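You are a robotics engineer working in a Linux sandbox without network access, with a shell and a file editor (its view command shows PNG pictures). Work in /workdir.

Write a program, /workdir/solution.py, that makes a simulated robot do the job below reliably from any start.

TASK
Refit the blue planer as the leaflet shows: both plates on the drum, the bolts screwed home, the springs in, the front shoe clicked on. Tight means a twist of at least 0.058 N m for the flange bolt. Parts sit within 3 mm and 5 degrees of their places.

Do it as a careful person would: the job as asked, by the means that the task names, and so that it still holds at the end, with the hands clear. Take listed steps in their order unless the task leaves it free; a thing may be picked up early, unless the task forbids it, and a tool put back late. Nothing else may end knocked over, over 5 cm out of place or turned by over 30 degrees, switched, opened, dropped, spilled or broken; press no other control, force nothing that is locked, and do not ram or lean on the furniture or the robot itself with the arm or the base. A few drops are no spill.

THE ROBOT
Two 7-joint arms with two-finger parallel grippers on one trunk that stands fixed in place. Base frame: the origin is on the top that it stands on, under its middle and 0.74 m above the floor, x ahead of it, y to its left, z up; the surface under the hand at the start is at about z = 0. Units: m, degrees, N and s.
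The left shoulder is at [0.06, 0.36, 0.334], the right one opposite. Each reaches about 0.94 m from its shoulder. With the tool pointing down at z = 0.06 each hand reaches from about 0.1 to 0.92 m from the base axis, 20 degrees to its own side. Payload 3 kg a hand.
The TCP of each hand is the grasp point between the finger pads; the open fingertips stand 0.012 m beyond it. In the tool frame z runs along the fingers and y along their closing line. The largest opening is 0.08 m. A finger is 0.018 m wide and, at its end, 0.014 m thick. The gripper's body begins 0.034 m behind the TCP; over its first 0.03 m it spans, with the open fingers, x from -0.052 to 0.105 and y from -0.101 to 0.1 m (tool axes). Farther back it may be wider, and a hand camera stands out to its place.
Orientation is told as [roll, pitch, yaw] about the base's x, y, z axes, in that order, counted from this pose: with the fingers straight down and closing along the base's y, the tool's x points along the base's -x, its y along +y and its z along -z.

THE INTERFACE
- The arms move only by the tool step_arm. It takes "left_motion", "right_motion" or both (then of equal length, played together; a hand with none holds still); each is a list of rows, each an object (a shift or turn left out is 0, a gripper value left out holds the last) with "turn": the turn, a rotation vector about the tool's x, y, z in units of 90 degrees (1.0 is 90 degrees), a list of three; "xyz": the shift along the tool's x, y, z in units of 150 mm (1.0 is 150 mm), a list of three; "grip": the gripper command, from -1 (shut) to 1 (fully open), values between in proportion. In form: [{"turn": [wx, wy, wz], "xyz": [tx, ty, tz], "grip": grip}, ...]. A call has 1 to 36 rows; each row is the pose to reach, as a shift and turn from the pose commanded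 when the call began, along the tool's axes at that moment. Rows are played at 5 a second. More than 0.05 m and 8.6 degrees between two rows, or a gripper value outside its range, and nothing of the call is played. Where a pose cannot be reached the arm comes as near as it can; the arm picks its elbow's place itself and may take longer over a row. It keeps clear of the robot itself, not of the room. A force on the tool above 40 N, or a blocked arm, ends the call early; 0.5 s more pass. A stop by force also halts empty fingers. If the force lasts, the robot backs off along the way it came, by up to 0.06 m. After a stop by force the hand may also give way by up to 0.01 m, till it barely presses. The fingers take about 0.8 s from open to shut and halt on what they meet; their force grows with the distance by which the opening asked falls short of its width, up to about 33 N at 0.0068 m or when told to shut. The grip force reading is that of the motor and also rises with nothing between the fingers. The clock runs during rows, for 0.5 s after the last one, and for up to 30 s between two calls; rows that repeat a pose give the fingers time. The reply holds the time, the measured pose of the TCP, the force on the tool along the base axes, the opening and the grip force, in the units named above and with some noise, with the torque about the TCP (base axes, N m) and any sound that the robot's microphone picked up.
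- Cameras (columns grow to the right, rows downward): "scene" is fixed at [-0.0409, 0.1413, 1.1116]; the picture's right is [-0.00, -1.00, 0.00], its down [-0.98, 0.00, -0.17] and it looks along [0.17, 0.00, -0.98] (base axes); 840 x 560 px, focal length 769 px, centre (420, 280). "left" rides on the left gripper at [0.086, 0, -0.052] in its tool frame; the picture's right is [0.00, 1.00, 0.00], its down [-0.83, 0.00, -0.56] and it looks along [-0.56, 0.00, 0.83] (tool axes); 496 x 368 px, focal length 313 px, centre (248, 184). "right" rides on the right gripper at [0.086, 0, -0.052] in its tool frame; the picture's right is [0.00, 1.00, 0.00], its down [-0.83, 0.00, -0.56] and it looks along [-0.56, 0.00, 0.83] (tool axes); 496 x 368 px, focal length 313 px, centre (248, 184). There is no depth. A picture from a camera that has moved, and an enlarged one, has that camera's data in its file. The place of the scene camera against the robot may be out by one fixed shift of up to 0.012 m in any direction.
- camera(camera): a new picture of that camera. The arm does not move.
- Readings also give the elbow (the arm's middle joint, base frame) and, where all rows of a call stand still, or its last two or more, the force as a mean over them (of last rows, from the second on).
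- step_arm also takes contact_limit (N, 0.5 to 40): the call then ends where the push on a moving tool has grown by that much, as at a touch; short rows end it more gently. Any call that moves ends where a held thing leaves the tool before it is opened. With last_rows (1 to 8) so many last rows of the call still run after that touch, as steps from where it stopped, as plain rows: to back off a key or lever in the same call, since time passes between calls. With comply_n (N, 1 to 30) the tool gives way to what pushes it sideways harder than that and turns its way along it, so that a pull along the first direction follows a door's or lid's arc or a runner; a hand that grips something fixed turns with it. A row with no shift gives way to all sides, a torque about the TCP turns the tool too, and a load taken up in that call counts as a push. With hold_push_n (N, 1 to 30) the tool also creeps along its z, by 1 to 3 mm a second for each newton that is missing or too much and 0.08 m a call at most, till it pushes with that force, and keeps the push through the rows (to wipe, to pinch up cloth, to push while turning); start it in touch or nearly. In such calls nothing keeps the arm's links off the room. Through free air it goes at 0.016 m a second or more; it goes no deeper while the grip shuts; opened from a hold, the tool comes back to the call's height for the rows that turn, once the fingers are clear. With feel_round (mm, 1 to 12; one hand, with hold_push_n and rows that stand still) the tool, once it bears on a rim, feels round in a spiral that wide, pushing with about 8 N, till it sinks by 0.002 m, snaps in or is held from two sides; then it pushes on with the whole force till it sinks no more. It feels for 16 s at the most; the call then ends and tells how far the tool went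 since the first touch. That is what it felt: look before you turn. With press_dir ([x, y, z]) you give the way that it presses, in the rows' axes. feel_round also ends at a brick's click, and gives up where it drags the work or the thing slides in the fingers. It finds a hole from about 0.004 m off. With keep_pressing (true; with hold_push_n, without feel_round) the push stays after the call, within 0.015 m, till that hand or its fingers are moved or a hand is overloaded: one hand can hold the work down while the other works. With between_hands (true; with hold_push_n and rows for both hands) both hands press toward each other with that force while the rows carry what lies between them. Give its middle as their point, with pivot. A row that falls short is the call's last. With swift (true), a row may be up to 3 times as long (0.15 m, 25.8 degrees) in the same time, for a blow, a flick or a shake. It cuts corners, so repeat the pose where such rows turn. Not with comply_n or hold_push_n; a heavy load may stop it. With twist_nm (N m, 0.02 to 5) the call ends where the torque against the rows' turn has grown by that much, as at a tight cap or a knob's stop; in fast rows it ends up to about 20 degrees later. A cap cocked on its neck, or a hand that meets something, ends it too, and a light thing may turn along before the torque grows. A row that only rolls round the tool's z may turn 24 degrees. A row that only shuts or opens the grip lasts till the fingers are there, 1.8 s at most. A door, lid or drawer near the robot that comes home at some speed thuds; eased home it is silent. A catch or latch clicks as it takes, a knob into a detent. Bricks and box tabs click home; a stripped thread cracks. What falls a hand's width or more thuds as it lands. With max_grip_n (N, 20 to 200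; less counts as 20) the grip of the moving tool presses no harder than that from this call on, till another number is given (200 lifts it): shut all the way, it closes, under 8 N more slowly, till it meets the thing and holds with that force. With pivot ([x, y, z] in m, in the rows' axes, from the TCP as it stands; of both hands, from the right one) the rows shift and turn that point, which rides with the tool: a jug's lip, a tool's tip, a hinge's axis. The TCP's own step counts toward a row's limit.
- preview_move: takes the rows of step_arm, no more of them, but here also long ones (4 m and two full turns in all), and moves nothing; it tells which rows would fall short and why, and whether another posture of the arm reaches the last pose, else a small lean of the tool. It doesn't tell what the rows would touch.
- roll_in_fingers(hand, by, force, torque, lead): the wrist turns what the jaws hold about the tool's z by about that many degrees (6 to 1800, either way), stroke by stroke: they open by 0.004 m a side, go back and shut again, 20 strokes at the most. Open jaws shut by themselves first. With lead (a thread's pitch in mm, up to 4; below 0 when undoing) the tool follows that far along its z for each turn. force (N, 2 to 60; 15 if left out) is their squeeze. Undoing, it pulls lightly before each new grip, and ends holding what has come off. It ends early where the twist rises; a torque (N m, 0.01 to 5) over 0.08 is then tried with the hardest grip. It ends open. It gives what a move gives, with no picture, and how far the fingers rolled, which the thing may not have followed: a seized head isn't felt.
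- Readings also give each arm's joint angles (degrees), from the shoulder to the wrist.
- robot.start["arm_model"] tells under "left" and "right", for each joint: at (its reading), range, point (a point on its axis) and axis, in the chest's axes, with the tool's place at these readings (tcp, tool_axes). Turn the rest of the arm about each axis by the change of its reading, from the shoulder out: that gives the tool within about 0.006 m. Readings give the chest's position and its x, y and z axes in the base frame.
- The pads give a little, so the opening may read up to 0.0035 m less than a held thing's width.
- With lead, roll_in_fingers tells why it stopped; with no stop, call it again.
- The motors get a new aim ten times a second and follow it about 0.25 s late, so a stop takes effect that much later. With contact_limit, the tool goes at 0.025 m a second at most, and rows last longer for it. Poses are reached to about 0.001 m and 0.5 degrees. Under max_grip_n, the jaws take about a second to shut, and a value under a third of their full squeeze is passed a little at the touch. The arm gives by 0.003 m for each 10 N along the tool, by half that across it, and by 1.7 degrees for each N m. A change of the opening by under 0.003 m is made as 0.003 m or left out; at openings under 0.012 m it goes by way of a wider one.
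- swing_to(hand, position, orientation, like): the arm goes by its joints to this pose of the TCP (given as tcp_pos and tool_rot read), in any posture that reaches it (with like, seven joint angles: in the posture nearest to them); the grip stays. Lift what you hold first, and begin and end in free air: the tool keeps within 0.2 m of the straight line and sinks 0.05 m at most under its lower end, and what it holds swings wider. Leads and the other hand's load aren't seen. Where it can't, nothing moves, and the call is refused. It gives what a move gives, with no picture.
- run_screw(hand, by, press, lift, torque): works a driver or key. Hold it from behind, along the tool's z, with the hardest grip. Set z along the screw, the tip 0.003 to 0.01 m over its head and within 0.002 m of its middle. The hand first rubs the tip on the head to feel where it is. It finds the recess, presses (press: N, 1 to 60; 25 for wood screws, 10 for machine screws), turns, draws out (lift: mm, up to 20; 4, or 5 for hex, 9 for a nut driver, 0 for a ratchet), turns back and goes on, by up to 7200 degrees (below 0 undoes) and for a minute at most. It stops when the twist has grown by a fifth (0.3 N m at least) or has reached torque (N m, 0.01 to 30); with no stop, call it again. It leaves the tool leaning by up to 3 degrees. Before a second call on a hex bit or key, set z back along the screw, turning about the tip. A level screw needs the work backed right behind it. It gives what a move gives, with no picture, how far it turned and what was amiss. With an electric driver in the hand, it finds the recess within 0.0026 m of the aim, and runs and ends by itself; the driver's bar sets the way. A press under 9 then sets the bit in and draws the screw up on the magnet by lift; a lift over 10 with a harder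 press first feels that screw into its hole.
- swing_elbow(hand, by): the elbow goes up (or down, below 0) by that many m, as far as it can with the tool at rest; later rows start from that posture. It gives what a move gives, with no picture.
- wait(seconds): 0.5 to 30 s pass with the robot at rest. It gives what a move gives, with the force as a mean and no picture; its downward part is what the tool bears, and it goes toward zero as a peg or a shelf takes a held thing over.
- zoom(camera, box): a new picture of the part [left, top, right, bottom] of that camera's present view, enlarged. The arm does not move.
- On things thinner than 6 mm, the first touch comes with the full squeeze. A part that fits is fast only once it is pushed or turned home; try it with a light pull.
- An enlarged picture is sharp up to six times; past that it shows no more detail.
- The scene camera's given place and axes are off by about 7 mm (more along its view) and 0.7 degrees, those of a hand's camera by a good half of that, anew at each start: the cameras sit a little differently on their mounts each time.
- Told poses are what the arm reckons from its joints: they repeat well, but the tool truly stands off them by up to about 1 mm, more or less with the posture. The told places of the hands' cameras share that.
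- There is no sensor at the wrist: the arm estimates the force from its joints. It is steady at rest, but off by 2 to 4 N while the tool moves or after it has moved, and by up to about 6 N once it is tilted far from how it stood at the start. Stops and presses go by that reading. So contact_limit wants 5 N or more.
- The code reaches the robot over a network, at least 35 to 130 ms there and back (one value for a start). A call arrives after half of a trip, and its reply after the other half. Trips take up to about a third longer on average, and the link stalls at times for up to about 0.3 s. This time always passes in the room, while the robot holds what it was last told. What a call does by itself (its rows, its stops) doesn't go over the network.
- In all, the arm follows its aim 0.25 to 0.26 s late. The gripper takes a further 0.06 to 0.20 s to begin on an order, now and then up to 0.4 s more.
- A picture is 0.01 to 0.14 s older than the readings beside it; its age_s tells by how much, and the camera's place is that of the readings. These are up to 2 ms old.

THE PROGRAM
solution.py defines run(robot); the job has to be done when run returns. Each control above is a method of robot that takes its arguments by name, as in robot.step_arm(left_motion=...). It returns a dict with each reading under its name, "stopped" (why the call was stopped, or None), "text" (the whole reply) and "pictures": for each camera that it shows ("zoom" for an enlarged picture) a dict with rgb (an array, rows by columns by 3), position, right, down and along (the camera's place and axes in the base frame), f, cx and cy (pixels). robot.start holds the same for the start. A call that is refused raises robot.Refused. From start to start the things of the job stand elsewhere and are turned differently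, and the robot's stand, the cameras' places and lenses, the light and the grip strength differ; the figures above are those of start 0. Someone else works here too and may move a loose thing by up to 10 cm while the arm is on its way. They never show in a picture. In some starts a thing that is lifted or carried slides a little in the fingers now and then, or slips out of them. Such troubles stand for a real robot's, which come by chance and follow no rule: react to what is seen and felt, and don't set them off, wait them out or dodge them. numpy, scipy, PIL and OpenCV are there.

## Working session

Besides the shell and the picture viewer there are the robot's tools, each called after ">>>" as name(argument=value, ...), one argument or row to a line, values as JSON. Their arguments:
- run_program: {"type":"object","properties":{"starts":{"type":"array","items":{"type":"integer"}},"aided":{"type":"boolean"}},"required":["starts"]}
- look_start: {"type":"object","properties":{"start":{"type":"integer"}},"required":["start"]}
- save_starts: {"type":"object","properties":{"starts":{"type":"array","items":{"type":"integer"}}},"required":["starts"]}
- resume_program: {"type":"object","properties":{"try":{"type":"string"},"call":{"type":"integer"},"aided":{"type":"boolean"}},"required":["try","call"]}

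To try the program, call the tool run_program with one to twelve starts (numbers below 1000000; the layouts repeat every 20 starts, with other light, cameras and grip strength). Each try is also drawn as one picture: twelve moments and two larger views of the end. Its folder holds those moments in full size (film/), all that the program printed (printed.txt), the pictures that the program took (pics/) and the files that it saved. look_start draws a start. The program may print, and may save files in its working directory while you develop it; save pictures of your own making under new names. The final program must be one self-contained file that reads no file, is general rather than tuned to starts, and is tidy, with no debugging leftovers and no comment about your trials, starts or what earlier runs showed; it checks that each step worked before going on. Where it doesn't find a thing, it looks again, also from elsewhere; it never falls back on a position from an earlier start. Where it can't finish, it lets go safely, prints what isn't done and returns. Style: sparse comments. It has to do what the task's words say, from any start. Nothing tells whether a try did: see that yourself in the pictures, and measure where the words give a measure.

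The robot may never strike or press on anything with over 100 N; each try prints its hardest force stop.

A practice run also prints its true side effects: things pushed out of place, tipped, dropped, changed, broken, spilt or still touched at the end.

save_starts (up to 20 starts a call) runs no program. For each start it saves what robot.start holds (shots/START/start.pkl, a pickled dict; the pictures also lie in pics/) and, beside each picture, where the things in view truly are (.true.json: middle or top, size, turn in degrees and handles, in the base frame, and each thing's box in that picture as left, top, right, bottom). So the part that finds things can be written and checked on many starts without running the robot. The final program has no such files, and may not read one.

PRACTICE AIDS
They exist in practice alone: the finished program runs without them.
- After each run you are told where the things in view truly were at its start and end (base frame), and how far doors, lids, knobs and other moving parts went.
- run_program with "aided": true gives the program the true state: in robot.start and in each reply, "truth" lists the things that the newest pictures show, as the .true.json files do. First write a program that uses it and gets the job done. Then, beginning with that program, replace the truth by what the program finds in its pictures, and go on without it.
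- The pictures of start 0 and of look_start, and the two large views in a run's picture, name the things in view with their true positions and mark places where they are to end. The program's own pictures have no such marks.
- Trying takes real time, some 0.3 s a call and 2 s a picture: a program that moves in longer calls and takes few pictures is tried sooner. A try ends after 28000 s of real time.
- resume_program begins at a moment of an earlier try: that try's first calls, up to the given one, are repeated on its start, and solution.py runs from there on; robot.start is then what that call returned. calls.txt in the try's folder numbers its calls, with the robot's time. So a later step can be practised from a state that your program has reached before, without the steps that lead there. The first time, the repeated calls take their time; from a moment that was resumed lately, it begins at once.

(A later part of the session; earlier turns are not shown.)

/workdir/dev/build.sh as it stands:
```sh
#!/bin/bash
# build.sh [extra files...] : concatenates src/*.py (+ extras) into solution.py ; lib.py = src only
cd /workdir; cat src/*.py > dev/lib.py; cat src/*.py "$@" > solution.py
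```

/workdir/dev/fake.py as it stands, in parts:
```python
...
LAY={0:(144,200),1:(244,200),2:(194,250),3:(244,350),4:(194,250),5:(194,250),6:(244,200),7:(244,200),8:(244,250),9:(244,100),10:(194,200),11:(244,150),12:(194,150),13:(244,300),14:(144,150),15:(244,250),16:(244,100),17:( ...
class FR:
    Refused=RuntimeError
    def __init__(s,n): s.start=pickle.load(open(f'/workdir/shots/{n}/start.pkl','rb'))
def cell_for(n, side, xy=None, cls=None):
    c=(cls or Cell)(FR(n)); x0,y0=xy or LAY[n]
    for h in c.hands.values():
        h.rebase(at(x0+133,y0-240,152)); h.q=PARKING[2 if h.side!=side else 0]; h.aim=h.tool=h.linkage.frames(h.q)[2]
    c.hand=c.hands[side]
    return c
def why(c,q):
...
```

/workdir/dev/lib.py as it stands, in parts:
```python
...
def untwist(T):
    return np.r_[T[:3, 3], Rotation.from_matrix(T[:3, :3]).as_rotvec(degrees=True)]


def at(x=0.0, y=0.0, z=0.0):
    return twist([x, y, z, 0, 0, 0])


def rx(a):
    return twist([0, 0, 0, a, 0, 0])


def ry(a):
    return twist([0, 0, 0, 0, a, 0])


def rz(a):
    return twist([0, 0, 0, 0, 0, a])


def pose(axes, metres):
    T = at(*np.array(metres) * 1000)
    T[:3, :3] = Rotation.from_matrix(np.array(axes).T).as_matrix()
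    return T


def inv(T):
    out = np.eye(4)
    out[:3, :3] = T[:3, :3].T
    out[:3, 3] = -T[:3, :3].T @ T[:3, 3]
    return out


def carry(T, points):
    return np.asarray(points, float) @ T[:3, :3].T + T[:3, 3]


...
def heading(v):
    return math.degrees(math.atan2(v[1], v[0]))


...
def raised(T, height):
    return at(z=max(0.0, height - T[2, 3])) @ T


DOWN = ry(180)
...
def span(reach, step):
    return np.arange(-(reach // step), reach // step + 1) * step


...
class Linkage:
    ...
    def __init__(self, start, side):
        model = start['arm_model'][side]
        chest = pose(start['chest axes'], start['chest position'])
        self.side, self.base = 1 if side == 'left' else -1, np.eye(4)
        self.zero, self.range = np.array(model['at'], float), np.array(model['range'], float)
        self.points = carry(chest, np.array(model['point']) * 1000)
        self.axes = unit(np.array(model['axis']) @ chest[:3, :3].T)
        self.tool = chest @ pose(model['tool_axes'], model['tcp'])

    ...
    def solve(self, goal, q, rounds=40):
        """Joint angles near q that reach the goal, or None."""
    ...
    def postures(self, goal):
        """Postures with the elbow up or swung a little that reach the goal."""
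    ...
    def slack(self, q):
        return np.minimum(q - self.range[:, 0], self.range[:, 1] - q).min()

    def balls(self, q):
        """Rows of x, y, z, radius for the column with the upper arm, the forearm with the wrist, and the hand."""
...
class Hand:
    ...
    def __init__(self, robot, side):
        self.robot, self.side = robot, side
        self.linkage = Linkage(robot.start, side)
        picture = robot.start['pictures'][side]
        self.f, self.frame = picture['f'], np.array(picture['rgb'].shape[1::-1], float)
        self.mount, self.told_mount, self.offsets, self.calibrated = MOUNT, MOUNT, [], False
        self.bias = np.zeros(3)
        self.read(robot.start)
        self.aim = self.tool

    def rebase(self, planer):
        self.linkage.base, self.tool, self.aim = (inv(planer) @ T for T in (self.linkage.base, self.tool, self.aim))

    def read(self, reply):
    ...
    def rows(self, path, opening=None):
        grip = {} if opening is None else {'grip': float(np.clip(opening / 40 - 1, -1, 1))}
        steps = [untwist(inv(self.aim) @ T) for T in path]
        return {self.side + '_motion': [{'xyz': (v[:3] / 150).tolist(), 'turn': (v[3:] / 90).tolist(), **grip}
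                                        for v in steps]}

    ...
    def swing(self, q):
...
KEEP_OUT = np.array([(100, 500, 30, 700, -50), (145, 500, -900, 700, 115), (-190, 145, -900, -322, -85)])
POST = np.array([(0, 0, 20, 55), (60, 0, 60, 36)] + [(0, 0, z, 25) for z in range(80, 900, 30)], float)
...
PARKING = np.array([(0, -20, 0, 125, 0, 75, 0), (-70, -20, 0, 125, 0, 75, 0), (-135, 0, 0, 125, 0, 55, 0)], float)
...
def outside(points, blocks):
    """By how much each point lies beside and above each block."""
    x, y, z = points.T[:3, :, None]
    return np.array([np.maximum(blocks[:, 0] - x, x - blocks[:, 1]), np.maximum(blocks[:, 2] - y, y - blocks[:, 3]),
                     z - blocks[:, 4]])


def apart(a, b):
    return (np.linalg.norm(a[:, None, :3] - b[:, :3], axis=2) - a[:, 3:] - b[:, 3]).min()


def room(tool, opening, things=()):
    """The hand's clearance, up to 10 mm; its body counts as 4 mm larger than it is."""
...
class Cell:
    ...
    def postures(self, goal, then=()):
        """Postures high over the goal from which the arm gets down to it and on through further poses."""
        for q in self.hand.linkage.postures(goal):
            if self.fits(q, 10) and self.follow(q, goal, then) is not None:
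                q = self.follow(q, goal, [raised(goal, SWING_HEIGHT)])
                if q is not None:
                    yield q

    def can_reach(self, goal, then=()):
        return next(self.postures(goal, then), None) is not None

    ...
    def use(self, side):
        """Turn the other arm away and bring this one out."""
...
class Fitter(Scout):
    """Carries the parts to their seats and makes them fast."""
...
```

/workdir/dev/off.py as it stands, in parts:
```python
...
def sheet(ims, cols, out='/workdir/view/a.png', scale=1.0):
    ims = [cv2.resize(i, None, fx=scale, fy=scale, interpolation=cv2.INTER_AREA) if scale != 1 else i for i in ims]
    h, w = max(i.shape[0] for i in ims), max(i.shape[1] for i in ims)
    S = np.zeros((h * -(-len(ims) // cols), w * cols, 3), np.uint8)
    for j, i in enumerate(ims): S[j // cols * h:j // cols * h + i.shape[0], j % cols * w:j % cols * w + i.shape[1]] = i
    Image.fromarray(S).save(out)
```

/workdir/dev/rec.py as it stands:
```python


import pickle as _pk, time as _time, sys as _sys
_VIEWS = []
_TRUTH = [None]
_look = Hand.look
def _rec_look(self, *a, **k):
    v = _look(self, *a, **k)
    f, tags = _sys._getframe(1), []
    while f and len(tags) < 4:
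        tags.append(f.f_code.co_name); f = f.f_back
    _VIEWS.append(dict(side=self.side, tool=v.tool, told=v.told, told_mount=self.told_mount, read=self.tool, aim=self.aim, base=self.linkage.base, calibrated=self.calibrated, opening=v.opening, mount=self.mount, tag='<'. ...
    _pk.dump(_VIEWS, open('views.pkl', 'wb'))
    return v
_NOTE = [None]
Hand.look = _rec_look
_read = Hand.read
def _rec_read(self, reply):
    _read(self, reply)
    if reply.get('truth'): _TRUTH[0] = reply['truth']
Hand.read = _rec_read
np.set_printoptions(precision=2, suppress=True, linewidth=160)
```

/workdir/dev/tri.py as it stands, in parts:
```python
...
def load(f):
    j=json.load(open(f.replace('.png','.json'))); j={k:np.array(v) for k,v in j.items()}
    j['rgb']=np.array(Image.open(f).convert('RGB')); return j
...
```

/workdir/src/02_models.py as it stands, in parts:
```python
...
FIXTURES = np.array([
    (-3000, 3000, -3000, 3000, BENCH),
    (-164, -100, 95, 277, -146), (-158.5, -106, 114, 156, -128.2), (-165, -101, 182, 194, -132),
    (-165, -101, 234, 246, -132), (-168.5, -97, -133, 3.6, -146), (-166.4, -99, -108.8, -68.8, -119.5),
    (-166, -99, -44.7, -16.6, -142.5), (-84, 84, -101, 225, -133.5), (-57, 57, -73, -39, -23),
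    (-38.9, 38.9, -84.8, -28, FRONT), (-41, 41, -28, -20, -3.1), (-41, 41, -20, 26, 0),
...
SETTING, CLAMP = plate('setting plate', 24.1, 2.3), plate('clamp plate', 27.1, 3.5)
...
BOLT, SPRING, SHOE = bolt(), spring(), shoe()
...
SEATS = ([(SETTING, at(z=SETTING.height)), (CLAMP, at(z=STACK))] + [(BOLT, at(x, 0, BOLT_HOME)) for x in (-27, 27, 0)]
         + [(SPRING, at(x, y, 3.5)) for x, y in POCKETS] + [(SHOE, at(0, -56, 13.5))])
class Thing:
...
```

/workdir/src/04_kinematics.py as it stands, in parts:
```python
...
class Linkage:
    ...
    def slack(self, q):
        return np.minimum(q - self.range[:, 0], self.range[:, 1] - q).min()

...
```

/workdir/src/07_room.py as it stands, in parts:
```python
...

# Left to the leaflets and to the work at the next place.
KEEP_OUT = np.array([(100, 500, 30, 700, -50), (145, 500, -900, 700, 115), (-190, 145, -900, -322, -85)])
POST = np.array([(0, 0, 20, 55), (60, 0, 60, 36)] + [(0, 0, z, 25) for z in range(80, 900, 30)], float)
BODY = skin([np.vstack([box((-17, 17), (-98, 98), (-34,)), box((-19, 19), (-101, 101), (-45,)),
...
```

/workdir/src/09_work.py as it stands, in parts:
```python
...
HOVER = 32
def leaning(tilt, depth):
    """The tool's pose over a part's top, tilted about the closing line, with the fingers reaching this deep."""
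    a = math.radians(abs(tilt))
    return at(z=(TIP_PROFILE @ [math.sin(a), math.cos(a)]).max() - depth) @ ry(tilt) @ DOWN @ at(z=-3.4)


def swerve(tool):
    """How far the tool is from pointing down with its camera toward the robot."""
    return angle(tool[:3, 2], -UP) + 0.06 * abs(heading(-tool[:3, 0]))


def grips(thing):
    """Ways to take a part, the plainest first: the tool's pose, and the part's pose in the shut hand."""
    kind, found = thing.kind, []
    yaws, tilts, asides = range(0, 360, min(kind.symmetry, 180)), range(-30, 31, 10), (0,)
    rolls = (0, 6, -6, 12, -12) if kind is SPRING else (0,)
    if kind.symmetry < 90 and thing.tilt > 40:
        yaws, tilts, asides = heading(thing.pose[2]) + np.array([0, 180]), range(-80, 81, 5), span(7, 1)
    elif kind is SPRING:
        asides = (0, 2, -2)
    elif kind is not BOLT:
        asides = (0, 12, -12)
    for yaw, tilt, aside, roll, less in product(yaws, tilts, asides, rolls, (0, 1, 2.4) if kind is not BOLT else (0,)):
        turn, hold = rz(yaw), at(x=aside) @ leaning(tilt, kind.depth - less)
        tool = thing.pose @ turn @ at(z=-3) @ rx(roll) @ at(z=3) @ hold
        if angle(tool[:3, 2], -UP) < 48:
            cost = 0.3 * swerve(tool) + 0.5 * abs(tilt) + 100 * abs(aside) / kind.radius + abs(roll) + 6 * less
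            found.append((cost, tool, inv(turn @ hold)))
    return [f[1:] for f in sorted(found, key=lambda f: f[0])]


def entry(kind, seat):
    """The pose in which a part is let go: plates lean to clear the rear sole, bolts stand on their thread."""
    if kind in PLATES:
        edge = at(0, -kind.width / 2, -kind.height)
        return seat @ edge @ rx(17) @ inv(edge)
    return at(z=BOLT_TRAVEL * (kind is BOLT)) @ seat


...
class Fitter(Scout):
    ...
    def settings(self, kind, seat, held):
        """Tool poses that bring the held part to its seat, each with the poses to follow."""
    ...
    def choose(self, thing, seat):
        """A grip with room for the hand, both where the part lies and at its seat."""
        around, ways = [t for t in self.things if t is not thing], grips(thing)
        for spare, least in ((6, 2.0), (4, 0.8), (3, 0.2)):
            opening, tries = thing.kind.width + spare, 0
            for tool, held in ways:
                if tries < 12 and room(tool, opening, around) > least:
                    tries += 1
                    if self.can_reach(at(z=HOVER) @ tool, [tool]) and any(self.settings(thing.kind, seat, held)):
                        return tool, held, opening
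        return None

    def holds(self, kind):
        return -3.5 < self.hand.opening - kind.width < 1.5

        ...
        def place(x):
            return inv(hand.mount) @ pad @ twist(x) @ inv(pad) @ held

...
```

```bash
cd /workdir && python3 - <<'E'
p='src/04_kinematics.py'; s=open(p).read()
s=s.replace('''        return np.minimum(q - self.range[:, 0], self.range[:, 1] - q).min()''','''        """The way left to the nearest joint limit; the elbow's bend is the same in every posture and needs less."""
        return (np.minimum(q - self.range[:, 0], self.range[:, 1] - q) + [0, 0, 0, 7, 0, 0, 0]).min()''')
open(p,'w').write(s)
p='src/09_work.py'; s=open(p).read()
a=s.index("        around, ways = [t for t in self.things if t is not thing]"); b=s.index("    def holds(")
s=s[:a]+'''        around, ways, failed = [t for t in self.things if t is not thing], grips(thing), set()
        for spare, least in ((6, 2.0), (4, 0.8), (3, 0.2)):
            opening = thing.kind.width + spare
            for tool, held in ways:
                turn = tuple(tool[:3, :3].round(1).ravel())
                if turn not in failed and len(failed) < 150 and room(tool, opening, around) > least:
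                    if self.can_reach(at(z=HOVER) @ tool, [tool]) and any(self.settings(thing.kind, seat, held)):
                        return tool, held, opening
                    failed.add(turn)
        return None

'''+s[b:]
open(p,'w').write(s)
E
dev/build.sh dev/rec.py dev/trace.py
cat > dev/t.py <<'E'
from fake import *
cases=[('right',SETTING,SEATS[0][1],at(-133,240,-129.7)),('right',CLAMP,SEATS[1][1],at(-133,188,-128.5))]
cases+=[('right',BOLT,SEATS[k][1],at(x,y,-121.2)) for k,(x,y) in zip((2,3,4),((-116,145),(-131,121),(-150,145)))]
cases+=[('right',BOLT,SEATS[4][1],at(-186,174,-145)@rz(28)@ry(102)@at(z=8.8))]
cases+=[('left',SPRING,SEATS[5][1],at(-114,-31,-129)),('left',SPRING,SEATS[6][1],at(-152,-31,-129)),('left',SHOE,SEATS[7][1],at(-133,-89,-111.2))]
for n in (14,0,9,3):
  for side,kind,seat,T in cases:
   for side in (side,{'left':'right','right':'left'}[side]):
    c=cell_for(n,side,cls=Fitter); th=Thing(kind,T); c.things=[th]; t=time.time()
    w=c.choose(th,seat)
    if w is None: print(n,side,kind.name,None,'%.1fs'%(time.time()-t)); continue
    s=next(c.settings(kind,seat,w[1]))[0]
    print(n,side,kind.name,untwist(w[0]@DOWN).round(),w[2],'room %.1f'%room(w[0],w[2]),'set',untwist(s@DOWN).round(),'%.1fs'%(time.time()-t)); break
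E
python3 dev/t.py
```

```text
14 right setting plate [-133.  240. -122.    0.   -0.    0.] 30.1 room 9.1 set [-0. -3. 13. 17. -0. -0.] 0.1s
14 right clamp plate [-133.  188. -122.    0.   -0.    0.] 31.1 room 2.1 set [-0. -4. 16. 17. -0. -0.] 0.1s
14 right bolt None 0.2s
14 left bolt None 0.2s
14 right bolt None 0.2s
14 left bolt None 0.2s
14 right bolt [-149.  145. -113.    0.   10.    0.] 16 room 2.3 set [ 1.  0. 26. -3. 10. 30.] 0.1s
14 right bolt None 0.3s
14 left bolt None 0.3s
14 left spring None 10.6s
14 right spring None 11.4s
14 left spring None 4.1s
14 right spring None 7.0s
14 left front shoe [-144.  -89. -105.    0.   20.    0.] 64 room 6.3 set [-11. -56.  20.   0.  20.   0.] 0.2s
0 right setting plate [-132.  240. -122.    0.   10.    0.] 30.1 room 9.1 set [ 1. -4. 14. 17. 10.  1.] 0.1s
0 right clamp plate [-133.  188. -122.    0.   -0.    0.] 31.1 room 2.1 set [-0. -4. 16. 17. -0. -0.] 0.1s
0 right bolt None 0.1s
0 left bolt None 0.1s
0 right bolt [-131.  121. -114.    0.   -0.    0.] 16 room 2.3 set [27. -0. 25.  0. -0. 30.] 0.0s
0 right bolt [-150.  145. -114.    0.   -0.    0.] 16 room 2.3 set [-0. -0. 25.  0. -0. 30.] 0.0s
0 right bolt None 0.3s
0 left bolt None 0.3s
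0 left spring None 10.5s
0 right spring None 11.5s
0 left spring None 4.7s
0 right spring [-151.  -31. -124.    0.   10.    0.] 20 room 6.5 set [ 23. -56.   9.   0.  10.   0.] 1.5s
0 left front shoe [-144.  -89. -105.    0.   20.    0.] 64 room 6.3 set [-11. -56.  20.   0.  20.   0.] 0.2s
9 right setting plate [-133.  240. -122.    0.   -0.    0.] 30.1 room 9.1 set [-0. -3. 13. 17. -0. -0.] 0.0s
9 right clamp plate [-133.  188. -122.    0.   -0.    0.] 31.1 room 2.1 set [-0. -4. 16. 17. -0. -0.] 0.1s
9 right bolt None 0.1s
9 left bolt None 0.1s
9 right bolt [-131.  121. -114.    0.   -0.    0.] 16 room 2.3 set [27. -0. 25.  0. -0. 30.] 0.1s
9 right bolt [-150.  145. -114.    0.   -0.    0.] 16 room 2.3 set [-0. -0. 25.  0. -0. 30.] 0.1s
9 right bolt None 0.3s
9 left bolt None 0.4s
9 left spring [-115.  -32. -124.    5.  -11.  -15.] 20 room 3.6 set [-23. -56.   9.   0. -10.   0.] 1.2s
9 left spring [-152.  -31. -124.    0.   -0.    0.] 20 room 6.5 set [ 22. -56.   8.   0.  -0.   0.] 1.1s
9 left front shoe [-133.  -89. -105.    0.   -0.    0.] 64 room 10.0 set [ -0. -56.  20.   0.  -0.   0.] 0.0s
3 right setting plate None 0.2s
3 left setting plate None 0.5s
3 right clamp plate [-133.  188. -122.    0.   -0.    0.] 31.1 room 2.1 set [-0. -4. 16. 17. -0. -0.] 0.1s
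3 right bolt [-117.  145. -113.    0.  -20.    0.] 16 room 2.3 set [-28.  -1.  26.   5. -20.  30.] 0.1s
3 right bolt [-131.  121. -114.    0.   -0.    0.] 16 room 2.3 set [27. -0. 25.  0. -0. 30.] 0.1s
3 right bolt [-150.  145. -114.    0.   -0.    0.] 16 room 2.3 set [-0. -0. 25.  0. -0. 30.] 0.1s
3 right bolt None 0.4s
3 left bolt None 0.3s
3 left spring [-115.  -32. -124.    5.  -11.  -15.] 20 room 3.6 set [-23. -56.   9.   0. -10.   0.] 1.2s
3 left spring [-152.  -31. -124.    0.   -0.    0.] 20 room 6.5 set [ 22. -56.   8.   0.  -0.   0.] 1.1s
3 left front shoe [-133.  -89. -105.    0.   -0.    0.] 64 room 10.0 set [ -0. -56.  20.   0.  -0.   0.] 0.0s
```

```bash
cd /workdir && cat > dev/t.py <<'E'
from fake import *
def show(n,side,kind,seat,T,N=6,skip=1):
    c=cell_for(n,side,cls=Fitter); th=Thing(kind,T); c.things=[th]
    print(n,side,kind.name); k=0; seen=set(); best=-99
    for tool,held in grips(th):
        r=room(tool,kind.width+6); key=tuple(tool[:3,:3].round(1).ravel()); best=max(best,r)
        if r>0.5 and key not in seen:
            seen.add(key)
            qs=list(c.hand.linkage.postures(tool))
            print('  ',untwist(tool@DOWN).round(),round(r,1),c.can_reach(at(z=HOVER)@tool,[tool]),any(c.settings(kind,seat,held)),[list(why(c,q).values())[1:] for q in qs])
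            k+=1
            if k>=N: break
    print('best room',best)
show(3,'right',SETTING,SEATS[0][1],at(-133,240,-129.7))
show(3,'left',SETTING,SEATS[0][1],at(-133,240,-129.7))
show(9,'right',BOLT,SEATS[2][1],at(-186,174,-145)@rz(28)@ry(102)@at(z=8.8))
show(14,'left',SPRING,SEATS[5][1],at(-152,-31,-129))
show(14,'right',SPRING,SEATS[5][1],at(-152,-31,-129))
E
python3 dev/t.py
```

```text
3 right setting plate
   [-133.  240. -122.    0.   -0.    0.] 9.1 False True [[43, 28, 7, 15, 365], [33, 22, 7, 62, 374], [41, 33, 7, -25, 356], [24, 20, 7, 114, 382], [35, 40, 7, -48, 348]]
   [-132.  240. -122.    0.   10.    0.] 9.1 False True [[41, 11, 20, 32, 363], [38, 7, 20, 80, 372], [39, 20, 20, -9, 355], [31, 4, 20, 133, 381], [35, 26, 20, -40, 350]]
   [-134.  240. -122.    0.  -10.    0.] 9.1 False True [[34, 45, -1, -3, 368], [25, 42, -1, 42, 377], [41, 47, -1, -37, 358], [17, 40, -1, 90, 384], [34, 56, -1, -40, 348]]
   [-134.  240. -122.  -16.    0.  179.] 7.2 False True [[43, 45, 11, -3, 368], [42, 42, 11, 42, 377], [41, 47, 11, -37, 358], [38, 40, 11, 90, 384], [34, 56, 11, -40, 348]]
   [-134.  240. -121.    0.  -20.    0.] 9.1 False True [[24, 65, -29, -19, 372], [15, 65, -29, 21, 380], [36, 65, -29, -42, 361], [9, 64, -29, 64, 385], [32, 73, -29, -29, 350]]
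   [-132.  240. -121.    0.   20.    0.] 8.7 False True [[38, -2, 37, 49, 362], [35, -9, 37, 94, 370], [37, 3, 37, 10, 356], [27, -15, 37, 145, 379], [33, 9, 37, -18, 351]]
best room 9.050000000000011
3 left setting plate
   [-133.  240. -122.    0.   -0.    0.] 9.1 False True [[13, 20, 495, 213, 7], [7, 55, 554, 264, 7]]
   [-132.  240. -122.    0.   10.    0.] 9.1 False True []
   [-134.  240. -122.    0.  -10.    0.] 9.1 False True []
   [-134.  240. -122.  -16.    0.  179.] 7.2 False True []
   [-134.  240. -121.    0.  -20.    0.] 9.1 False True []
   [-132.  240. -121.    0.   20.    0.] 8.7 False True []
best room 9.050000000000011
9 right bolt
best room -4.292298232853284
14 left spring
   [-152.  -31. -124.    0.   -0.    0.] 6.5 False True [[37, 34, 77, -31, 276], [22, 34, 77, -17, 241], [44, 34, 77, -40, 282], [10, 34, 77, 1, 216], [45, 34, 77, -53, 280]]
   [-152.  -31. -124.    0.   -0.   15.] 6.5 False True [[22, 34, 87, -31, 276], [7, 34, 87, -17, 241], [37, 34, 87, -40, 282], [0, 34, 87, -8, 226], [45, 34, 87, -53, 280]]
   [-152.  -31. -124.   -0.   -0.  -15.] 6.5 False True [[43, 34, 74, -31, 276], [37, 34, 74, -17, 241], [44, 34, 74, -40, 282], [25, 34, 74, 1, 216], [45, 34, 74, -53, 280]]
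   [-152.  -31. -124.    0.   -0.   30.] 6.5 False True [[7, 34, 95, -31, 276], [0, 34, 95, -24, 261], [22, 34, 95, -40, 282], [0, 34, 95, -24, 261], [34, 34, 95, -53, 280]]
   [-152.  -31. -124.   -0.   -0.  -30.] 6.5 False True [[43, 34, 77, -31, 276], [44, 34, 77, -17, 241], [44, 34, 77, -40, 282], [40, 34, 77, 1, 216], [45, 34, 77, -53, 280]]
   [-152.  -31. -124.    0.   -0.   45.] 6.5 False True [[0, 34, 83, -34, 284], [0, 34, 83, -34, 284], [8, 34, 83, -41, 282], [0, 34, 83, -34, 284], [20, 34, 83, -56, 280]]
best room 6.5
14 right spring
   [-152.  -31. -124.    0.   -0.    0.] 6.5 False False []
   [-152.  -31. -124.    0.   -0.   15.] 6.5 False False []
   [-152.  -31. -124.   -0.   -0.  -15.] 6.5 False False []
   [-152.  -31. -124.    0.   -0.   30.] 6.5 False False []
   [-152.  -31. -124.   -0.   -0.  -30.] 6.5 False False []
   [-152.  -31. -124.    0.   -0.   45.] 6.5 False False []
best room 6.5
```

```bash
cd /workdir && cat > dev/x1.py <<'E'
def why(c,q):
    linkage=c.hand.linkage
    column, arm, hand = linkage.balls(q)
    other = next(h for h in c.hands.values() if h is not c.hand)
    others = np.vstack(other.linkage.balls(other.q))
    post, moving = np.c_[carry(linkage.base, POST[:, :3]), POST[:, 3]], np.vstack([arm, hand])
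    free = np.linalg.norm(outside(arm, np.vstack([FIXTURES, KEEP_OUT])).clip(0), axis=0) - arm[:, 3:]
    D = np.linalg.norm(moving[:, None, :3] - others[:, :3], axis=2) - moving[:, 3:] - others[:, 3]
    return 'slack %d free %d others %d%s post %d own %d' % (linkage.slack(q), free.min(), D.min(), tuple(map(int,np.unravel_index(D.argmin(), D.shape))), apart(moving,post), apart(moving[7:],column))
def run(robot):
    S = [np.array(t['centre'])*1000 for t in robot.start['truth'] if t['name']=='setting plate'][0]
    c = Fitter(robot)
    for h in c.hands.values(): h.rebase(at(S[0]+133, S[1]-240, 152))
    out = open('x.txt','w')
    def probe(T):
        h = c.hand
        text = robot.preview_move(**h.rows([raised(T, 200), T]))['text']
        q = h.linkage.solve(raised(T,200), h.q); q = None if q is None else h.linkage.solve(T, q)
        print(h.side, untwist(T@DOWN).round(), None if q is None else why(c, q), '|', text[:260].replace('\n',' '), file=out, flush=True)
    if S[1] > 300:
        c.use('right'); c.hand.swing(next(c.hand.linkage.postures(at(-100,150,200)@DOWN)))
        for park in (PARKING[2], np.array([-160,0,0,125,0,55,0.])):
            c.hands['left'].swing(park)
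            for yaw, tilt in ((0,0),(0,5),(0,10),(0,15),(180,0)):
                probe(at(-133,240,-122)@ry(tilt)@rz(yaw)@DOWN)
        c.use('left'); c.hand.swing(next(c.hand.linkage.postures(at(-50,240,200)@DOWN)))
        for yaw, tilt in ((0,0),(0,-10),(0,-20),(179,0),(179,-10)):
            probe(at(-133,240,-122)@ry(tilt)@rz(yaw)@DOWN)
    else:
        c.use('left'); c.hand.swing(next(c.hand.linkage.postures(at(-50,-31,200)@DOWN)))
        for x in (-114,-133,-152,-170,-190,-210,-240):
            probe(at(x,-31,-124)@DOWN)
        probe(at(-133,-89,-105)@DOWN); probe(at(-133,-160,-113)@DOWN)
        c.use('right'); c.hand.swing(next(c.hand.linkage.postures(at(0,50,200)@DOWN)))
        for x in (-114,-152):
            probe(at(x,-31,-124)@DOWN)
E
dev/build.sh dev/rec.py dev/x1.py
```

```text
(no output)
```

>>> run_program(
  starts=[3,14],
  aided=true,
)

```text
start 3: the program ran to its end; ended at 33 s after 28 calls; force stops 0; side effects: none; picture: runs/029_start3/film.png
truly, at the start (base frame, m): setting plate middle [0.244, 0.35, 0.021], turned -90.0 degrees; drum clamp plate middle [0.244, 0.298, 0.022], turned -90.0 degrees; shoe spring middle [0.225, 0.079, 0.014], turned -90.0 degrees; flange bolt middle [0.231, 0.255, 0.022], turned -90.0 degrees; flange bolt middle [0.261, 0.255, 0.022], turned -90.0 degrees; flange bolt middle [0.246, 0.231, 0.022], turned -90.0 degrees; front shoe middle [0.31, -0.099, 0.017], turned 109.0 degrees; planer leaflet middle [0.541, 0.495, 0.133], turned -79.0 degrees
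truly, at the end (base frame, m): setting plate middle [0.244, 0.35, 0.021], turned -90.0 degrees; drum clamp plate middle [0.244, 0.298, 0.022], turned -90.0 degrees; shoe spring middle [0.225, 0.079, 0.014], turned -90.0 degrees; flange bolt middle [0.231, 0.255, 0.022], turned -90.0 degrees; flange bolt middle [0.261, 0.255, 0.022], turned -90.0 degrees; flange bolt middle [0.246, 0.231, 0.022], turned -90.0 degrees; front shoe middle [0.31, -0.099, 0.017], turned 109.0 degrees; planer leaflet middle [0.541, 0.495, 0.133], turned -79.0 degrees

start 14: the program ran to its end; ended at 31 s after 22 calls; force stops 0; side effects: none; picture: runs/029_start14/film.png
truly, at the start (base frame, m): setting plate middle [0.144, 0.15, 0.021], turned -90.0 degrees; drum clamp plate middle [0.144, 0.098, 0.022], turned -90.0 degrees; shoe spring middle [0.125, -0.121, 0.014], turned -90.0 degrees; shoe spring middle [0.163, -0.121, 0.014], turned -90.0 degrees; flange bolt middle [0.131, 0.055, 0.022], turned -90.0 degrees; flange bolt middle [0.161, 0.055, 0.022], turned -90.0 degrees; flange bolt middle [0.146, 0.031, 0.022], turned -90.0 degrees; front shoe middle [0.144, -0.179, 0.025], turned -90.0 degrees; planer leaflet middle [0.508, 0.275, 0.133], turned -87.0 degrees
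truly, at the end (base frame, m): setting plate middle [0.144, 0.15, 0.021], turned -90.0 degrees; drum clamp plate middle [0.144, 0.098, 0.022], turned -90.0 degrees; shoe spring middle [0.125, -0.121, 0.014], turned -90.0 degrees; shoe spring middle [0.163, -0.121, 0.014], turned -90.0 degrees; flange bolt middle [0.131, 0.055, 0.022], turned -90.0 degrees; flange bolt middle [0.161, 0.055, 0.022], turned -90.0 degrees; flange bolt middle [0.146, 0.031, 0.022], turned -90.0 degrees; front shoe middle [0.144, -0.179, 0.025], turned -90.0 degrees
```

```bash
cd /workdir && cat runs/029_start3/x.txt runs/029_start14/x.txt
```

```text
right [-133.  240. -122.    0.   -0.    0.] slack 42 free 26 others 6(21, 2) post 20 own 365 | right hand would fall short: row 1, 2 (row 1: the arm would meet the other arm; short by 0.006 m and 0.0 degrees; no clear posture reaches the last pose from here; it does with the tool turned by [21.0, 21.0, 0.0] degrees about the base axes)
right [-133.  240. -122.    0.    5.    0.] slack 41 free 18 others 12(21, 2) post 26 own 364 | right hand would fall short: row 2 (row 2: the arm would meet the other arm; short by 0.318 m and 0.0 degrees; no clear posture reaches the last pose from here; it does with the tool turned by [21.0, 21.0, -2.0] degrees about the base axes)
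right [-133.  240. -122.    0.   10.    0.] slack 40 free 10 others 19(21, 2) post 33 own 363 | right hand would fall short: row 2 (row 2: the arm would meet the other arm; short by 0.306 m and 0.0 degrees; no clear posture reaches the last pose from here; it does with the tool turned by [10.0, 11.0, -2.0] degrees about the base axes)
right [-133.  240. -122.    0.   15.    0.] slack 39 free 3 others 27(21, 2) post 39 own 362 | right hand would fall short: row 2 (row 2: the arm would meet the other arm; short by 0.295 m and 0.0 degrees; no clear posture reaches the last pose from here; it does with the tool turned by [10.0, 11.0, -3.0] degrees about the base axes)
right [-133.  240. -122.    0.   -0.  180.] slack 40 free 21 others 39(11, 6) post 66 own 374 | every row is in reach
right [-133.  240. -122.    0.   -0.    0.] slack 42 free 26 others 6(21, 2) post 20 own 365 | right hand would fall short: row 1, 2 (row 1: the arm would meet the other arm; short by 0.005 m and 0.0 degrees; no clear posture reaches the last pose from here; it does with the tool turned by [21.0, 21.0, 0.0] degrees about the base axes)
right [-133.  240. -122.    0.    5.    0.] slack 41 free 18 others 12(21, 2) post 26 own 364 | right hand would fall short: row 2 (row 2: the arm would meet the other arm; short by 0.3 m and 0.0 degrees; no clear posture reaches the last pose from here; it does with the tool turned by [21.0, 21.0, -2.0] degrees about the base axes)
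right [-133.  240. -122.    0.   10.    0.] slack 40 free 10 others 19(21, 2) post 33 own 363 | right hand would fall short: row 2 (row 2: the arm would meet the other arm; short by 0.286 m and 0.0 degrees; no clear posture reaches the last pose from here; it does with the tool turned by [10.0, 11.0, -2.0] degrees about the base axes)
right [-133.  240. -122.    0.   15.    0.] slack 39 free 3 others 27(21, 2) post 39 own 362 | right hand would fall short: row 2 (row 2: the arm would meet the other arm; short by 0.263 m and 0.0 degrees; no clear posture reaches the last pose from here; it does with the tool turned by [10.0, 11.0, -3.0] degrees about the base axes)
right [-133.  240. -122.    0.   -0.  180.] slack 40 free 21 others 48(11, 6) post 66 own 374 | every row is in reach
left [-133.  240. -122.    0.   -0.    0.] None | left hand would fall short: row 2 (row 2: the arm would meet the robot's body; short by 0.273 m and 0.0 degrees; no clear posture reaches the last pose from here; it does with the tool turned by [-21.0, 21.0, 0.0] degrees about the base axes)
left [-133.  240. -122.    0.  -10.    0.] None | left hand would fall short: row 2 (row 2: joint 2, 4 at its end (1 is at the shoulder); short by 0.304 m and 0.0 degrees; no clear posture reaches the last pose from here; it does with the tool turned by [0.0, 30.0, 0.0] degrees about the base axes)
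left [-133.  240. -122.    0.  -20.    0.] None | left hand would fall short: row 1, 2 (row 1: joint 2, 4 at its end (1 is at the shoulder); short by 0.015 m and 4.0 degrees; no clear posture reaches the last pose from here)
left [-133.  240. -122.    0.   -0.  179.] None | left hand would fall short: row 1, 2 (row 1: the arm would meet the robot's body; short by 0.01 m and 22.0 degrees; another posture of the arm reaches the last pose)
left [-133.  240. -122.  -16.   -0.  178.] None | left hand would fall short: row 1, 2 (row 1: the arm would meet the robot's body; short by 0.01 m and 20.0 degrees; another posture of the arm reaches the last pose)
left [-114.  -31. -124.    0.   -0.    0.] slack 35 free -2 others 94(16, 2) post 4 own 271 | every row is in reach
left [-133.  -31. -124.    0.   -0.    0.] slack 32 free 15 others 85(16, 2) post -10 own 265 | every row is in reach
left [-152.  -31. -124.    0.   -0.    0.] slack 29 free 34 others 77(16, 2) post -24 own 261 | every row is in reach
left [-170.  -31. -124.    0.   -0.    0.] slack 27 free 51 others 71(16, 2) post -36 own 257 | every row is in reach
left [-190.  -31. -124.    0.   -0.    0.] slack 23 free 71 others 67(16, 2) post -49 own 253 | every row is in reach
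left [-210.  -31. -124.    0.   -0.    0.] slack 20 free 91 others 64(16, 1) post -59 own 250 | left hand would fall short: row 2 (row 2: the arm would meet the robot's body; short by 0.197 m and 0.0 degrees; no clear posture reaches the last pose from here; it does with the tool turned by [-11.0, 11.0, 0.0] degrees about the base axes)
left [-240.  -31. -124.    0.   -0.    0.] slack 15 free 109 others 54(16, 1) post -52 own 248 | left hand would fall short: row 2 (row 2: the arm would meet the robot's body; short by 0.243 m and 0.0 degrees; no clear posture reaches the last pose from here; it does with the tool turned by [0.0, 15.0, 0.0] degrees about the base axes)
left [-133.  -89. -105.    0.   -0.    0.] slack 32 free 46 others 36(16, 2) post 13 own 298 | every row is in reach
left [-133. -160. -113.    0.   -0.    0.] slack 31 free 69 others -9(16, 2) post 33 own 327 | left hand would fall short: row 1, 2 (row 1: the arm would meet the other arm; short by 0.007 m and 0.0 degrees; no clear posture reaches the last pose from here)
right [-114.  -31. -124.    0.   -0.    0.] None | every row is in reach
right [-152.  -31. -124.    0.   -0.    0.] None | right hand would fall short: row 2 (row 2: joint 2, 4 at its end (1 is at the shoulder); short by 0.159 m and 0.0 degrees; another posture of the arm reaches the last pose)
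```

```bash
cd /workdir && cat > dev/t.py <<'E'
from fake import *
ims=[]
for n in (1,2,3,5,6,8,9,11,12,13,14,16):
    st=pickle.load(open(f'shots/{n}/start.pkl','rb')); p=st['pictures']['scene']
    C=pose([p[k] for k in ('right','down','along')],p['position']); im=p['rgb'].copy()
    H=np.array([LAY[n][0]+133,LAY[n][1]-240,152])
    def px(P): 
        q=carry(inv(C),np.array(P,float)+H); return (np.array([p['cx'],p['cy']])+p['f']*q[:,:2]/q[:,2:]).astype(np.int32)
    for z,col in ((-152,(255,0,0)),):
        cv2.polylines(im,[px([(90,-150,z),(330,-150,z),(330,90,z),(90,90,z)])],True,col,2)
    cv2.putText(im,str(n),(10,40),0,1.2,(255,0,0),2)
    ims.append(im[:400])
    t=[t for t in json.load(open(f'shots/{n}/pics/000_scene.true.json'))['things'] if 'leaflet' in t['name']]
    print(n,[(np.array(x['centre'])*1000-H,x['yaw']) for x in t])
sheet(ims,3,scale=0.55)
E
python3 dev/t.py
```

```text
1 [(array([187., 275., -19.]), -76.0)]
2 [(array([214., 337., -19.]), -93.0)]
3 [(array([164., 385., -19.]), -79.0)]
5 [(array([194., 295., -19.]), -87.0)]
6 [(array([180., 339., -19.]), -73.0)]
8 [(array([217., 369., -19.]), -91.0)]
9 [(array([217., 278., -19.]), -91.0)]
11 [(array([202., 258., -19.]), -75.0)]
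12 [(array([222., 381., -19.]), -81.0)]
13 [(array([242., 313., -19.]), -94.0)]
14 [(array([231., 365., -19.]), -87.0)]
16 [(array([242., 336., -19.]), -94.0)]
```

View /workdir/view/a.png

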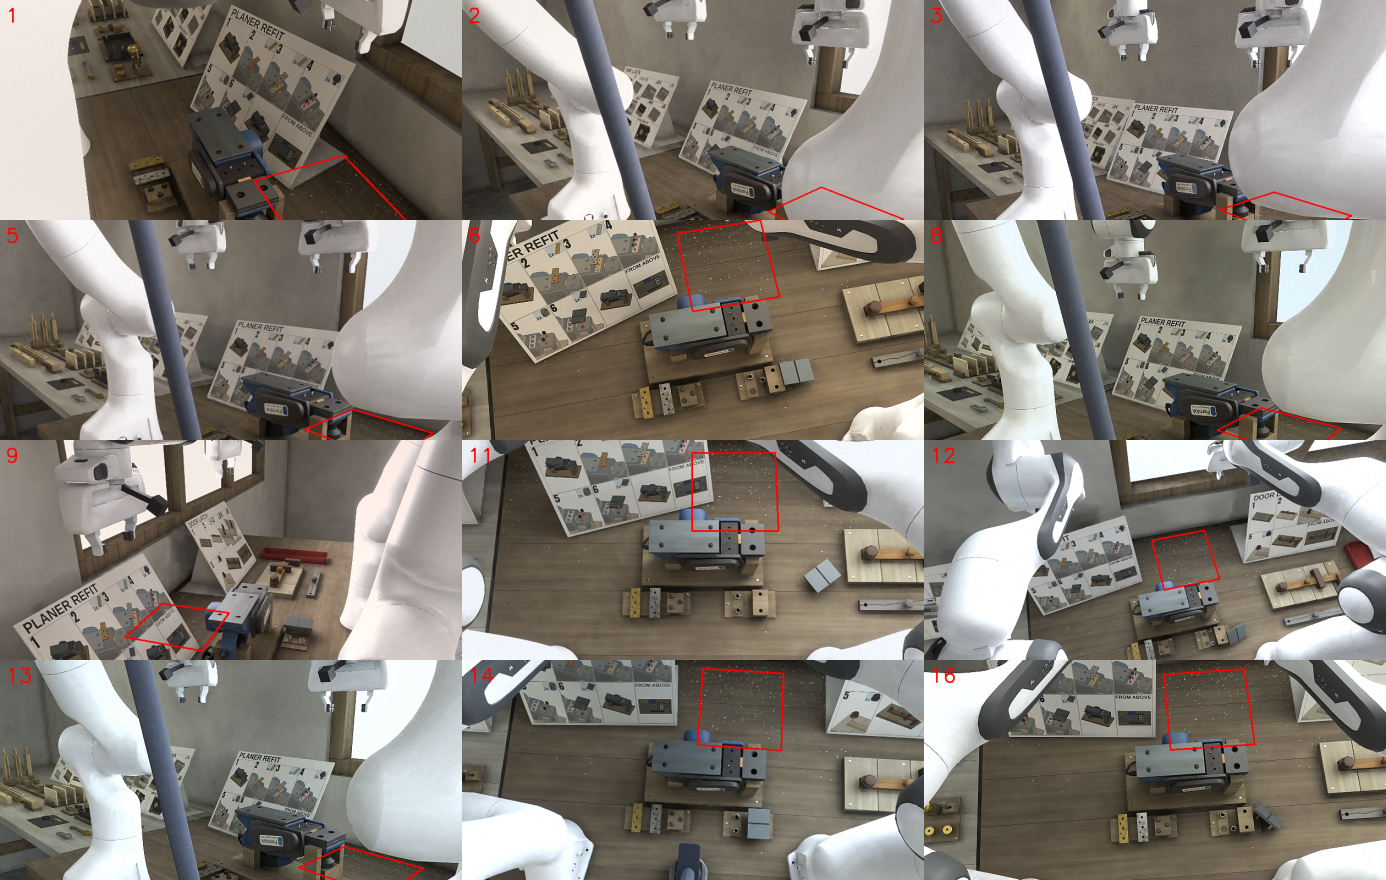

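```bash
cd /workdir && python3 - <<'E'
p='src/07_room.py'; s=open(p).read()
s=s.replace('''# Left to the leaflets and to the work at the next place.
KEEP_OUT = np.array([(100, 500, 30, 700, -50), (145, 500, -900, 700, 115), (-190, 145, -900, -322, -85)])
POST = np.array([(0, 0, 20, 55), (60, 0, 60, 36)] + [(0, 0, z, 25) for z in range(80, 900, 30)], float)''','''# Left to the leaflets, the wall and the work at the next place.
KEEP_OUT = np.array([(100, 500, 30, 700, -50), (145, 500, 30, 700, 115), (145, 500, -900, -250, 115),
                     (320, 900, -900, 700, 500), (-190, 145, -900, -322, -85)])
POST = np.array([(0, 0, 20, 55), (60, 0, 60, 36)] + [(-0.16 * z, 0, z, 20) for z in range(80, 900, 30)], float)''')
open(p,'w').write(s)
p='src/09_work.py'; s=open(p).read()
a=s.index("def grips(thing):"); b=s.index("def entry(")
s=s[:a]+'''def grips(thing):
    """Ways to take a part, the plainest first: the tool's pose, and the part's pose in the shut hand."""
    kind, found = thing.kind, []
    yaws, tilts = range(0, 360, min(kind.symmetry, 180)), range(-30, 31, 10)
    # Closing fingers turn a bolt onto its flats and right a spring, so these may be met askew.
    skews, asides, shorts = {
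        BOLT: ([(0, 0), (0, 9), (0, -9), (0, 18), (0, -18)], (0,), (0,)),
        SPRING: ([(0, 0), (6, 0), (-6, 0), (12, 0), (-12, 0)], (0, 2, -2), (0, 1.5)),
    }.get(kind, ([(0, 0)], (0, 12, -12), (0, 1, 2.4)))
    if kind.symmetry < 90 and thing.tilt > 40:
        yaws, tilts = heading(thing.pose[2]) + np.array([0, 180]), range(-80, 81, 4)
        skews, asides, shorts = [(0, 0)], span(7, 1), (0,)
    for yaw, tilt, (roll, spin), aside, short in product(yaws, tilts, skews, asides, shorts):
        hold = at(x=aside) @ leaning(tilt, kind.depth - short)
        tool = thing.pose @ rz(yaw + spin) @ at(z=-3) @ rx(roll) @ at(z=3) @ hold
        if -tool[2, 2] > 0.67:
            cost = (0.3 * swerve(tool) + 0.5 * abs(tilt) + abs(roll) + 0.3 * abs(spin)
                    + 30 * abs(aside) / kind.radius + 6 * short)
            found.append((cost, tool, inv(rz(yaw) @ hold)))
    return [f[1:] for f in sorted(found, key=lambda f: f[0])]


'''+s[b:]
open(p,'w').write(s)
E
dev/build.sh dev/rec.py dev/trace.py
cat > dev/t2.py <<'E'
from fake import *
c=cell_for(14,'left',cls=Fitter)
for x in (-114,-152,-190,-210,-240):
    print(x,[why(c,q)['post'] for q in c.hand.linkage.postures(at(x,-31,-124)@DOWN)])
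cases=[('right',SETTING,SEATS[0][1],at(-133,240,-129.7)),('right',CLAMP,SEATS[1][1],at(-133,188,-128.5))]
cases+=[('right',BOLT,SEATS[k][1],at(x,y,-121.2)) for k,(x,y) in zip((2,3,4),((-116,145),(-131,121),(-146,145)))]
cases+=[('right',BOLT,SEATS[k][1],at(-186,174,-145)@rz(208)@ry(102)@at(z=8.8)) for k in (2,3,4)]
cases+=[('left',SPRING,SEATS[5][1],at(-114,-31,-129)),('left',SPRING,SEATS[6][1],at(-152,-31,-129)),('left',SHOE,SEATS[7][1],at(-133,-89,-111.2))]
for n in (14,0,9,3):
  for side,kind,seat,T in cases:
   for side in (side,{'left':'right','right':'left'}[side]):
    c=cell_for(n,side,cls=Fitter); th=Thing(kind,T); c.things=[th]; t=time.time()
    w=c.choose(th,seat)
    if w is None: print(n,side,kind.name,None,'%.1fs'%(time.time()-t)); continue
    s=next(c.settings(kind,seat,w[1]))[0]
    print(n,side,kind.name,untwist(w[0]@DOWN).round(),w[2],'room %.1f'%room(w[0],w[2]),'set',untwist(s@DOWN).round(),'%.1fs'%(time.time()-t)); break
E
python3 dev/t2.py
```

```text
-114 [42, 48, 41, 48, 33]
-152 [10, 17, 10, 17, 3]
-190 [-19, -7, -18, -5, -25]
-210 [-32, -23, -30, -11, -38]
-240 [-46, -46, -50, -26, -46]
14 right setting plate [-133.  240. -122.    0.   -0.    0.] 30.1 room 9.1 set [-0. -3. 13. 17. -0. -0.] 0.1s
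14 right clamp plate [-133.  188. -122.    0.   -0.    0.] 31.1 room 2.1 set [-0. -4. 16. 17. -0. -0.] 0.1s
14 right bolt [-118.  144. -113.   42.    7. -157.] 16 room 2.3 set [-26.   1.  26.  -8.  29.  29.] 1.1s
14 right bolt [-131.  121. -114.   -0.   -0.  -18.] 16 room 2.3 set [27. -0. 25.  0. -0. 30.] 0.2s
14 right bolt [-146.  145. -114.    0.   -0.    0.] 16 room 2.3 set [-0. -0. 25.  0. -0. 30.] 0.1s
14 right bolt None 0.7s
14 left bolt None 0.7s
14 right bolt None 0.7s
14 left bolt None 0.7s
14 right bolt None 0.7s
14 left bolt None 0.7s
14 left spring [-115.  -32. -124.    5.  -11.  -15.] 20 room 3.6 set [-23. -56.   9.   0. -10.   0.] 1.0s
14 left spring [-152.  -31. -124.    0.   -0.    0.] 20 room 6.5 set [ 22. -56.   8.   0.  -0.   0.] 0.9s
14 left front shoe [-133.  -89. -105.    0.   -0.    0.] 64 room 10.0 set [ -0. -56.  20.   0.  -0.   0.] 0.1s
0 right setting plate [-132.  240. -122.    0.   10.    0.] 30.1 room 9.1 set [ 1. -4. 14. 17. 10.  1.] 0.1s
0 right clamp plate [-133.  188. -122.    0.   -0.    0.] 31.1 room 2.1 set [-0. -4. 16. 17. -0. -0.] 0.1s
0 right bolt [-116.  145. -114.    0.   -0.    9.] 16 room 2.3 set [-27.  -0.  25.   0.  -0.  30.] 0.1s
0 right bolt [-131.  121. -114.    0.   -0.    0.] 16 room 2.3 set [27. -0. 25.  0. -0. 30.] 0.1s
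0 right bolt [-146.  145. -114.    0.   -0.    0.] 16 room 2.3 set [-0. -0. 25.  0. -0. 30.] 0.1s
0 right bolt None 0.5s
0 left bolt None 0.5s
0 right bolt None 0.4s
0 left bolt None 0.5s
0 right bolt None 0.5s
0 left bolt None 0.5s
0 left spring [-116.  -32. -124.   12.   -2.  -15.] 18 room 0.9 set [-24. -56.   8.   0.  -0.   0.] 4.9s
0 left spring [-151.  -31. -124.    0.   10.    0.] 20 room 6.5 set [ 23. -56.   9.   0.  10.   0.] 1.1s
0 left front shoe [-133.  -89. -105.    0.   -0.    0.] 64 room 10.0 set [ -0. -56.  20.   0.  -0.   0.] 0.0s
9 right setting plate [-133.  240. -122.    0.   -0.    0.] 30.1 room 9.1 set [-0. -3. 13. 17. -0. -0.] 0.1s
9 right clamp plate [-133.  188. -122.    0.   -0.    0.] 31.1 room 2.1 set [-0. -4. 16. 17. -0. -0.] 0.1s
9 right bolt [-116.  145. -114.    0.   -0.    9.] 16 room 2.3 set [-27.  -0.  25.   0.  -0.  30.] 0.1s
9 right bolt [-131.  121. -114.    0.   -0.    0.] 16 room 2.3 set [27. -0. 25.  0. -0. 30.] 0.1s
9 right bolt [-146.  145. -114.    0.   -0.    0.] 16 room 2.3 set [-0. -0. 25.  0. -0. 30.] 0.1s
9 right bolt None 0.6s
9 left bolt None 0.6s
9 right bolt None 0.6s
9 left bolt None 0.5s
9 right bolt None 0.5s
9 left bolt None 0.5s
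9 left spring [-115.  -32. -124.    5.  -11.  -15.] 20 room 3.6 set [-23. -56.   9.   0. -10.   0.] 1.0s
9 left spring [-152.  -31. -124.    0.   -0.    0.] 20 room 6.5 set [ 22. -56.   8.   0.  -0.   0.] 0.8s
9 left front shoe [-133.  -89. -105.    0.   -0.    0.] 64 room 10.0 set [ -0. -56.  20.   0.  -0.   0.] 0.0s
3 right setting plate None 0.2s
3 left setting plate None 0.5s
3 right clamp plate [-133.  188. -122.    0.   -0.    0.] 31.1 room 2.1 set [-0. -4. 16. 17. -0. -0.] 0.1s
3 right bolt [-116.  145. -114.    0.   -0.    9.] 16 room 2.3 set [-27.  -0.  25.   0.  -0.  30.] 0.1s
3 right bolt [-131.  121. -114.    0.   -0.    0.] 16 room 2.3 set [27. -0. 25.  0. -0. 30.] 0.1s
3 right bolt [-146.  145. -114.    0.   -0.    0.] 16 room 2.3 set [-0. -0. 25.  0. -0. 30.] 0.1s
3 right bolt None 0.4s
3 left bolt None 0.7s
3 right bolt None 0.4s
3 left bolt None 0.6s
3 right bolt None 0.4s
3 left bolt None 0.6s
3 left spring [-115.  -32. -124.    5.  -11.  -15.] 20 room 3.6 set [-23. -56.   9.   0. -10.   0.] 0.9s
3 left spring [-152.  -31. -124.    0.   -0.    0.] 20 room 6.5 set [ 22. -56.   8.   0.  -0.   0.] 0.8s
3 left front shoe [-133.  -89. -105.    0.   -0.    0.] 64 room 10.0 set [ -0. -56.  20.   0.  -0.   0.] 0.0s
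```

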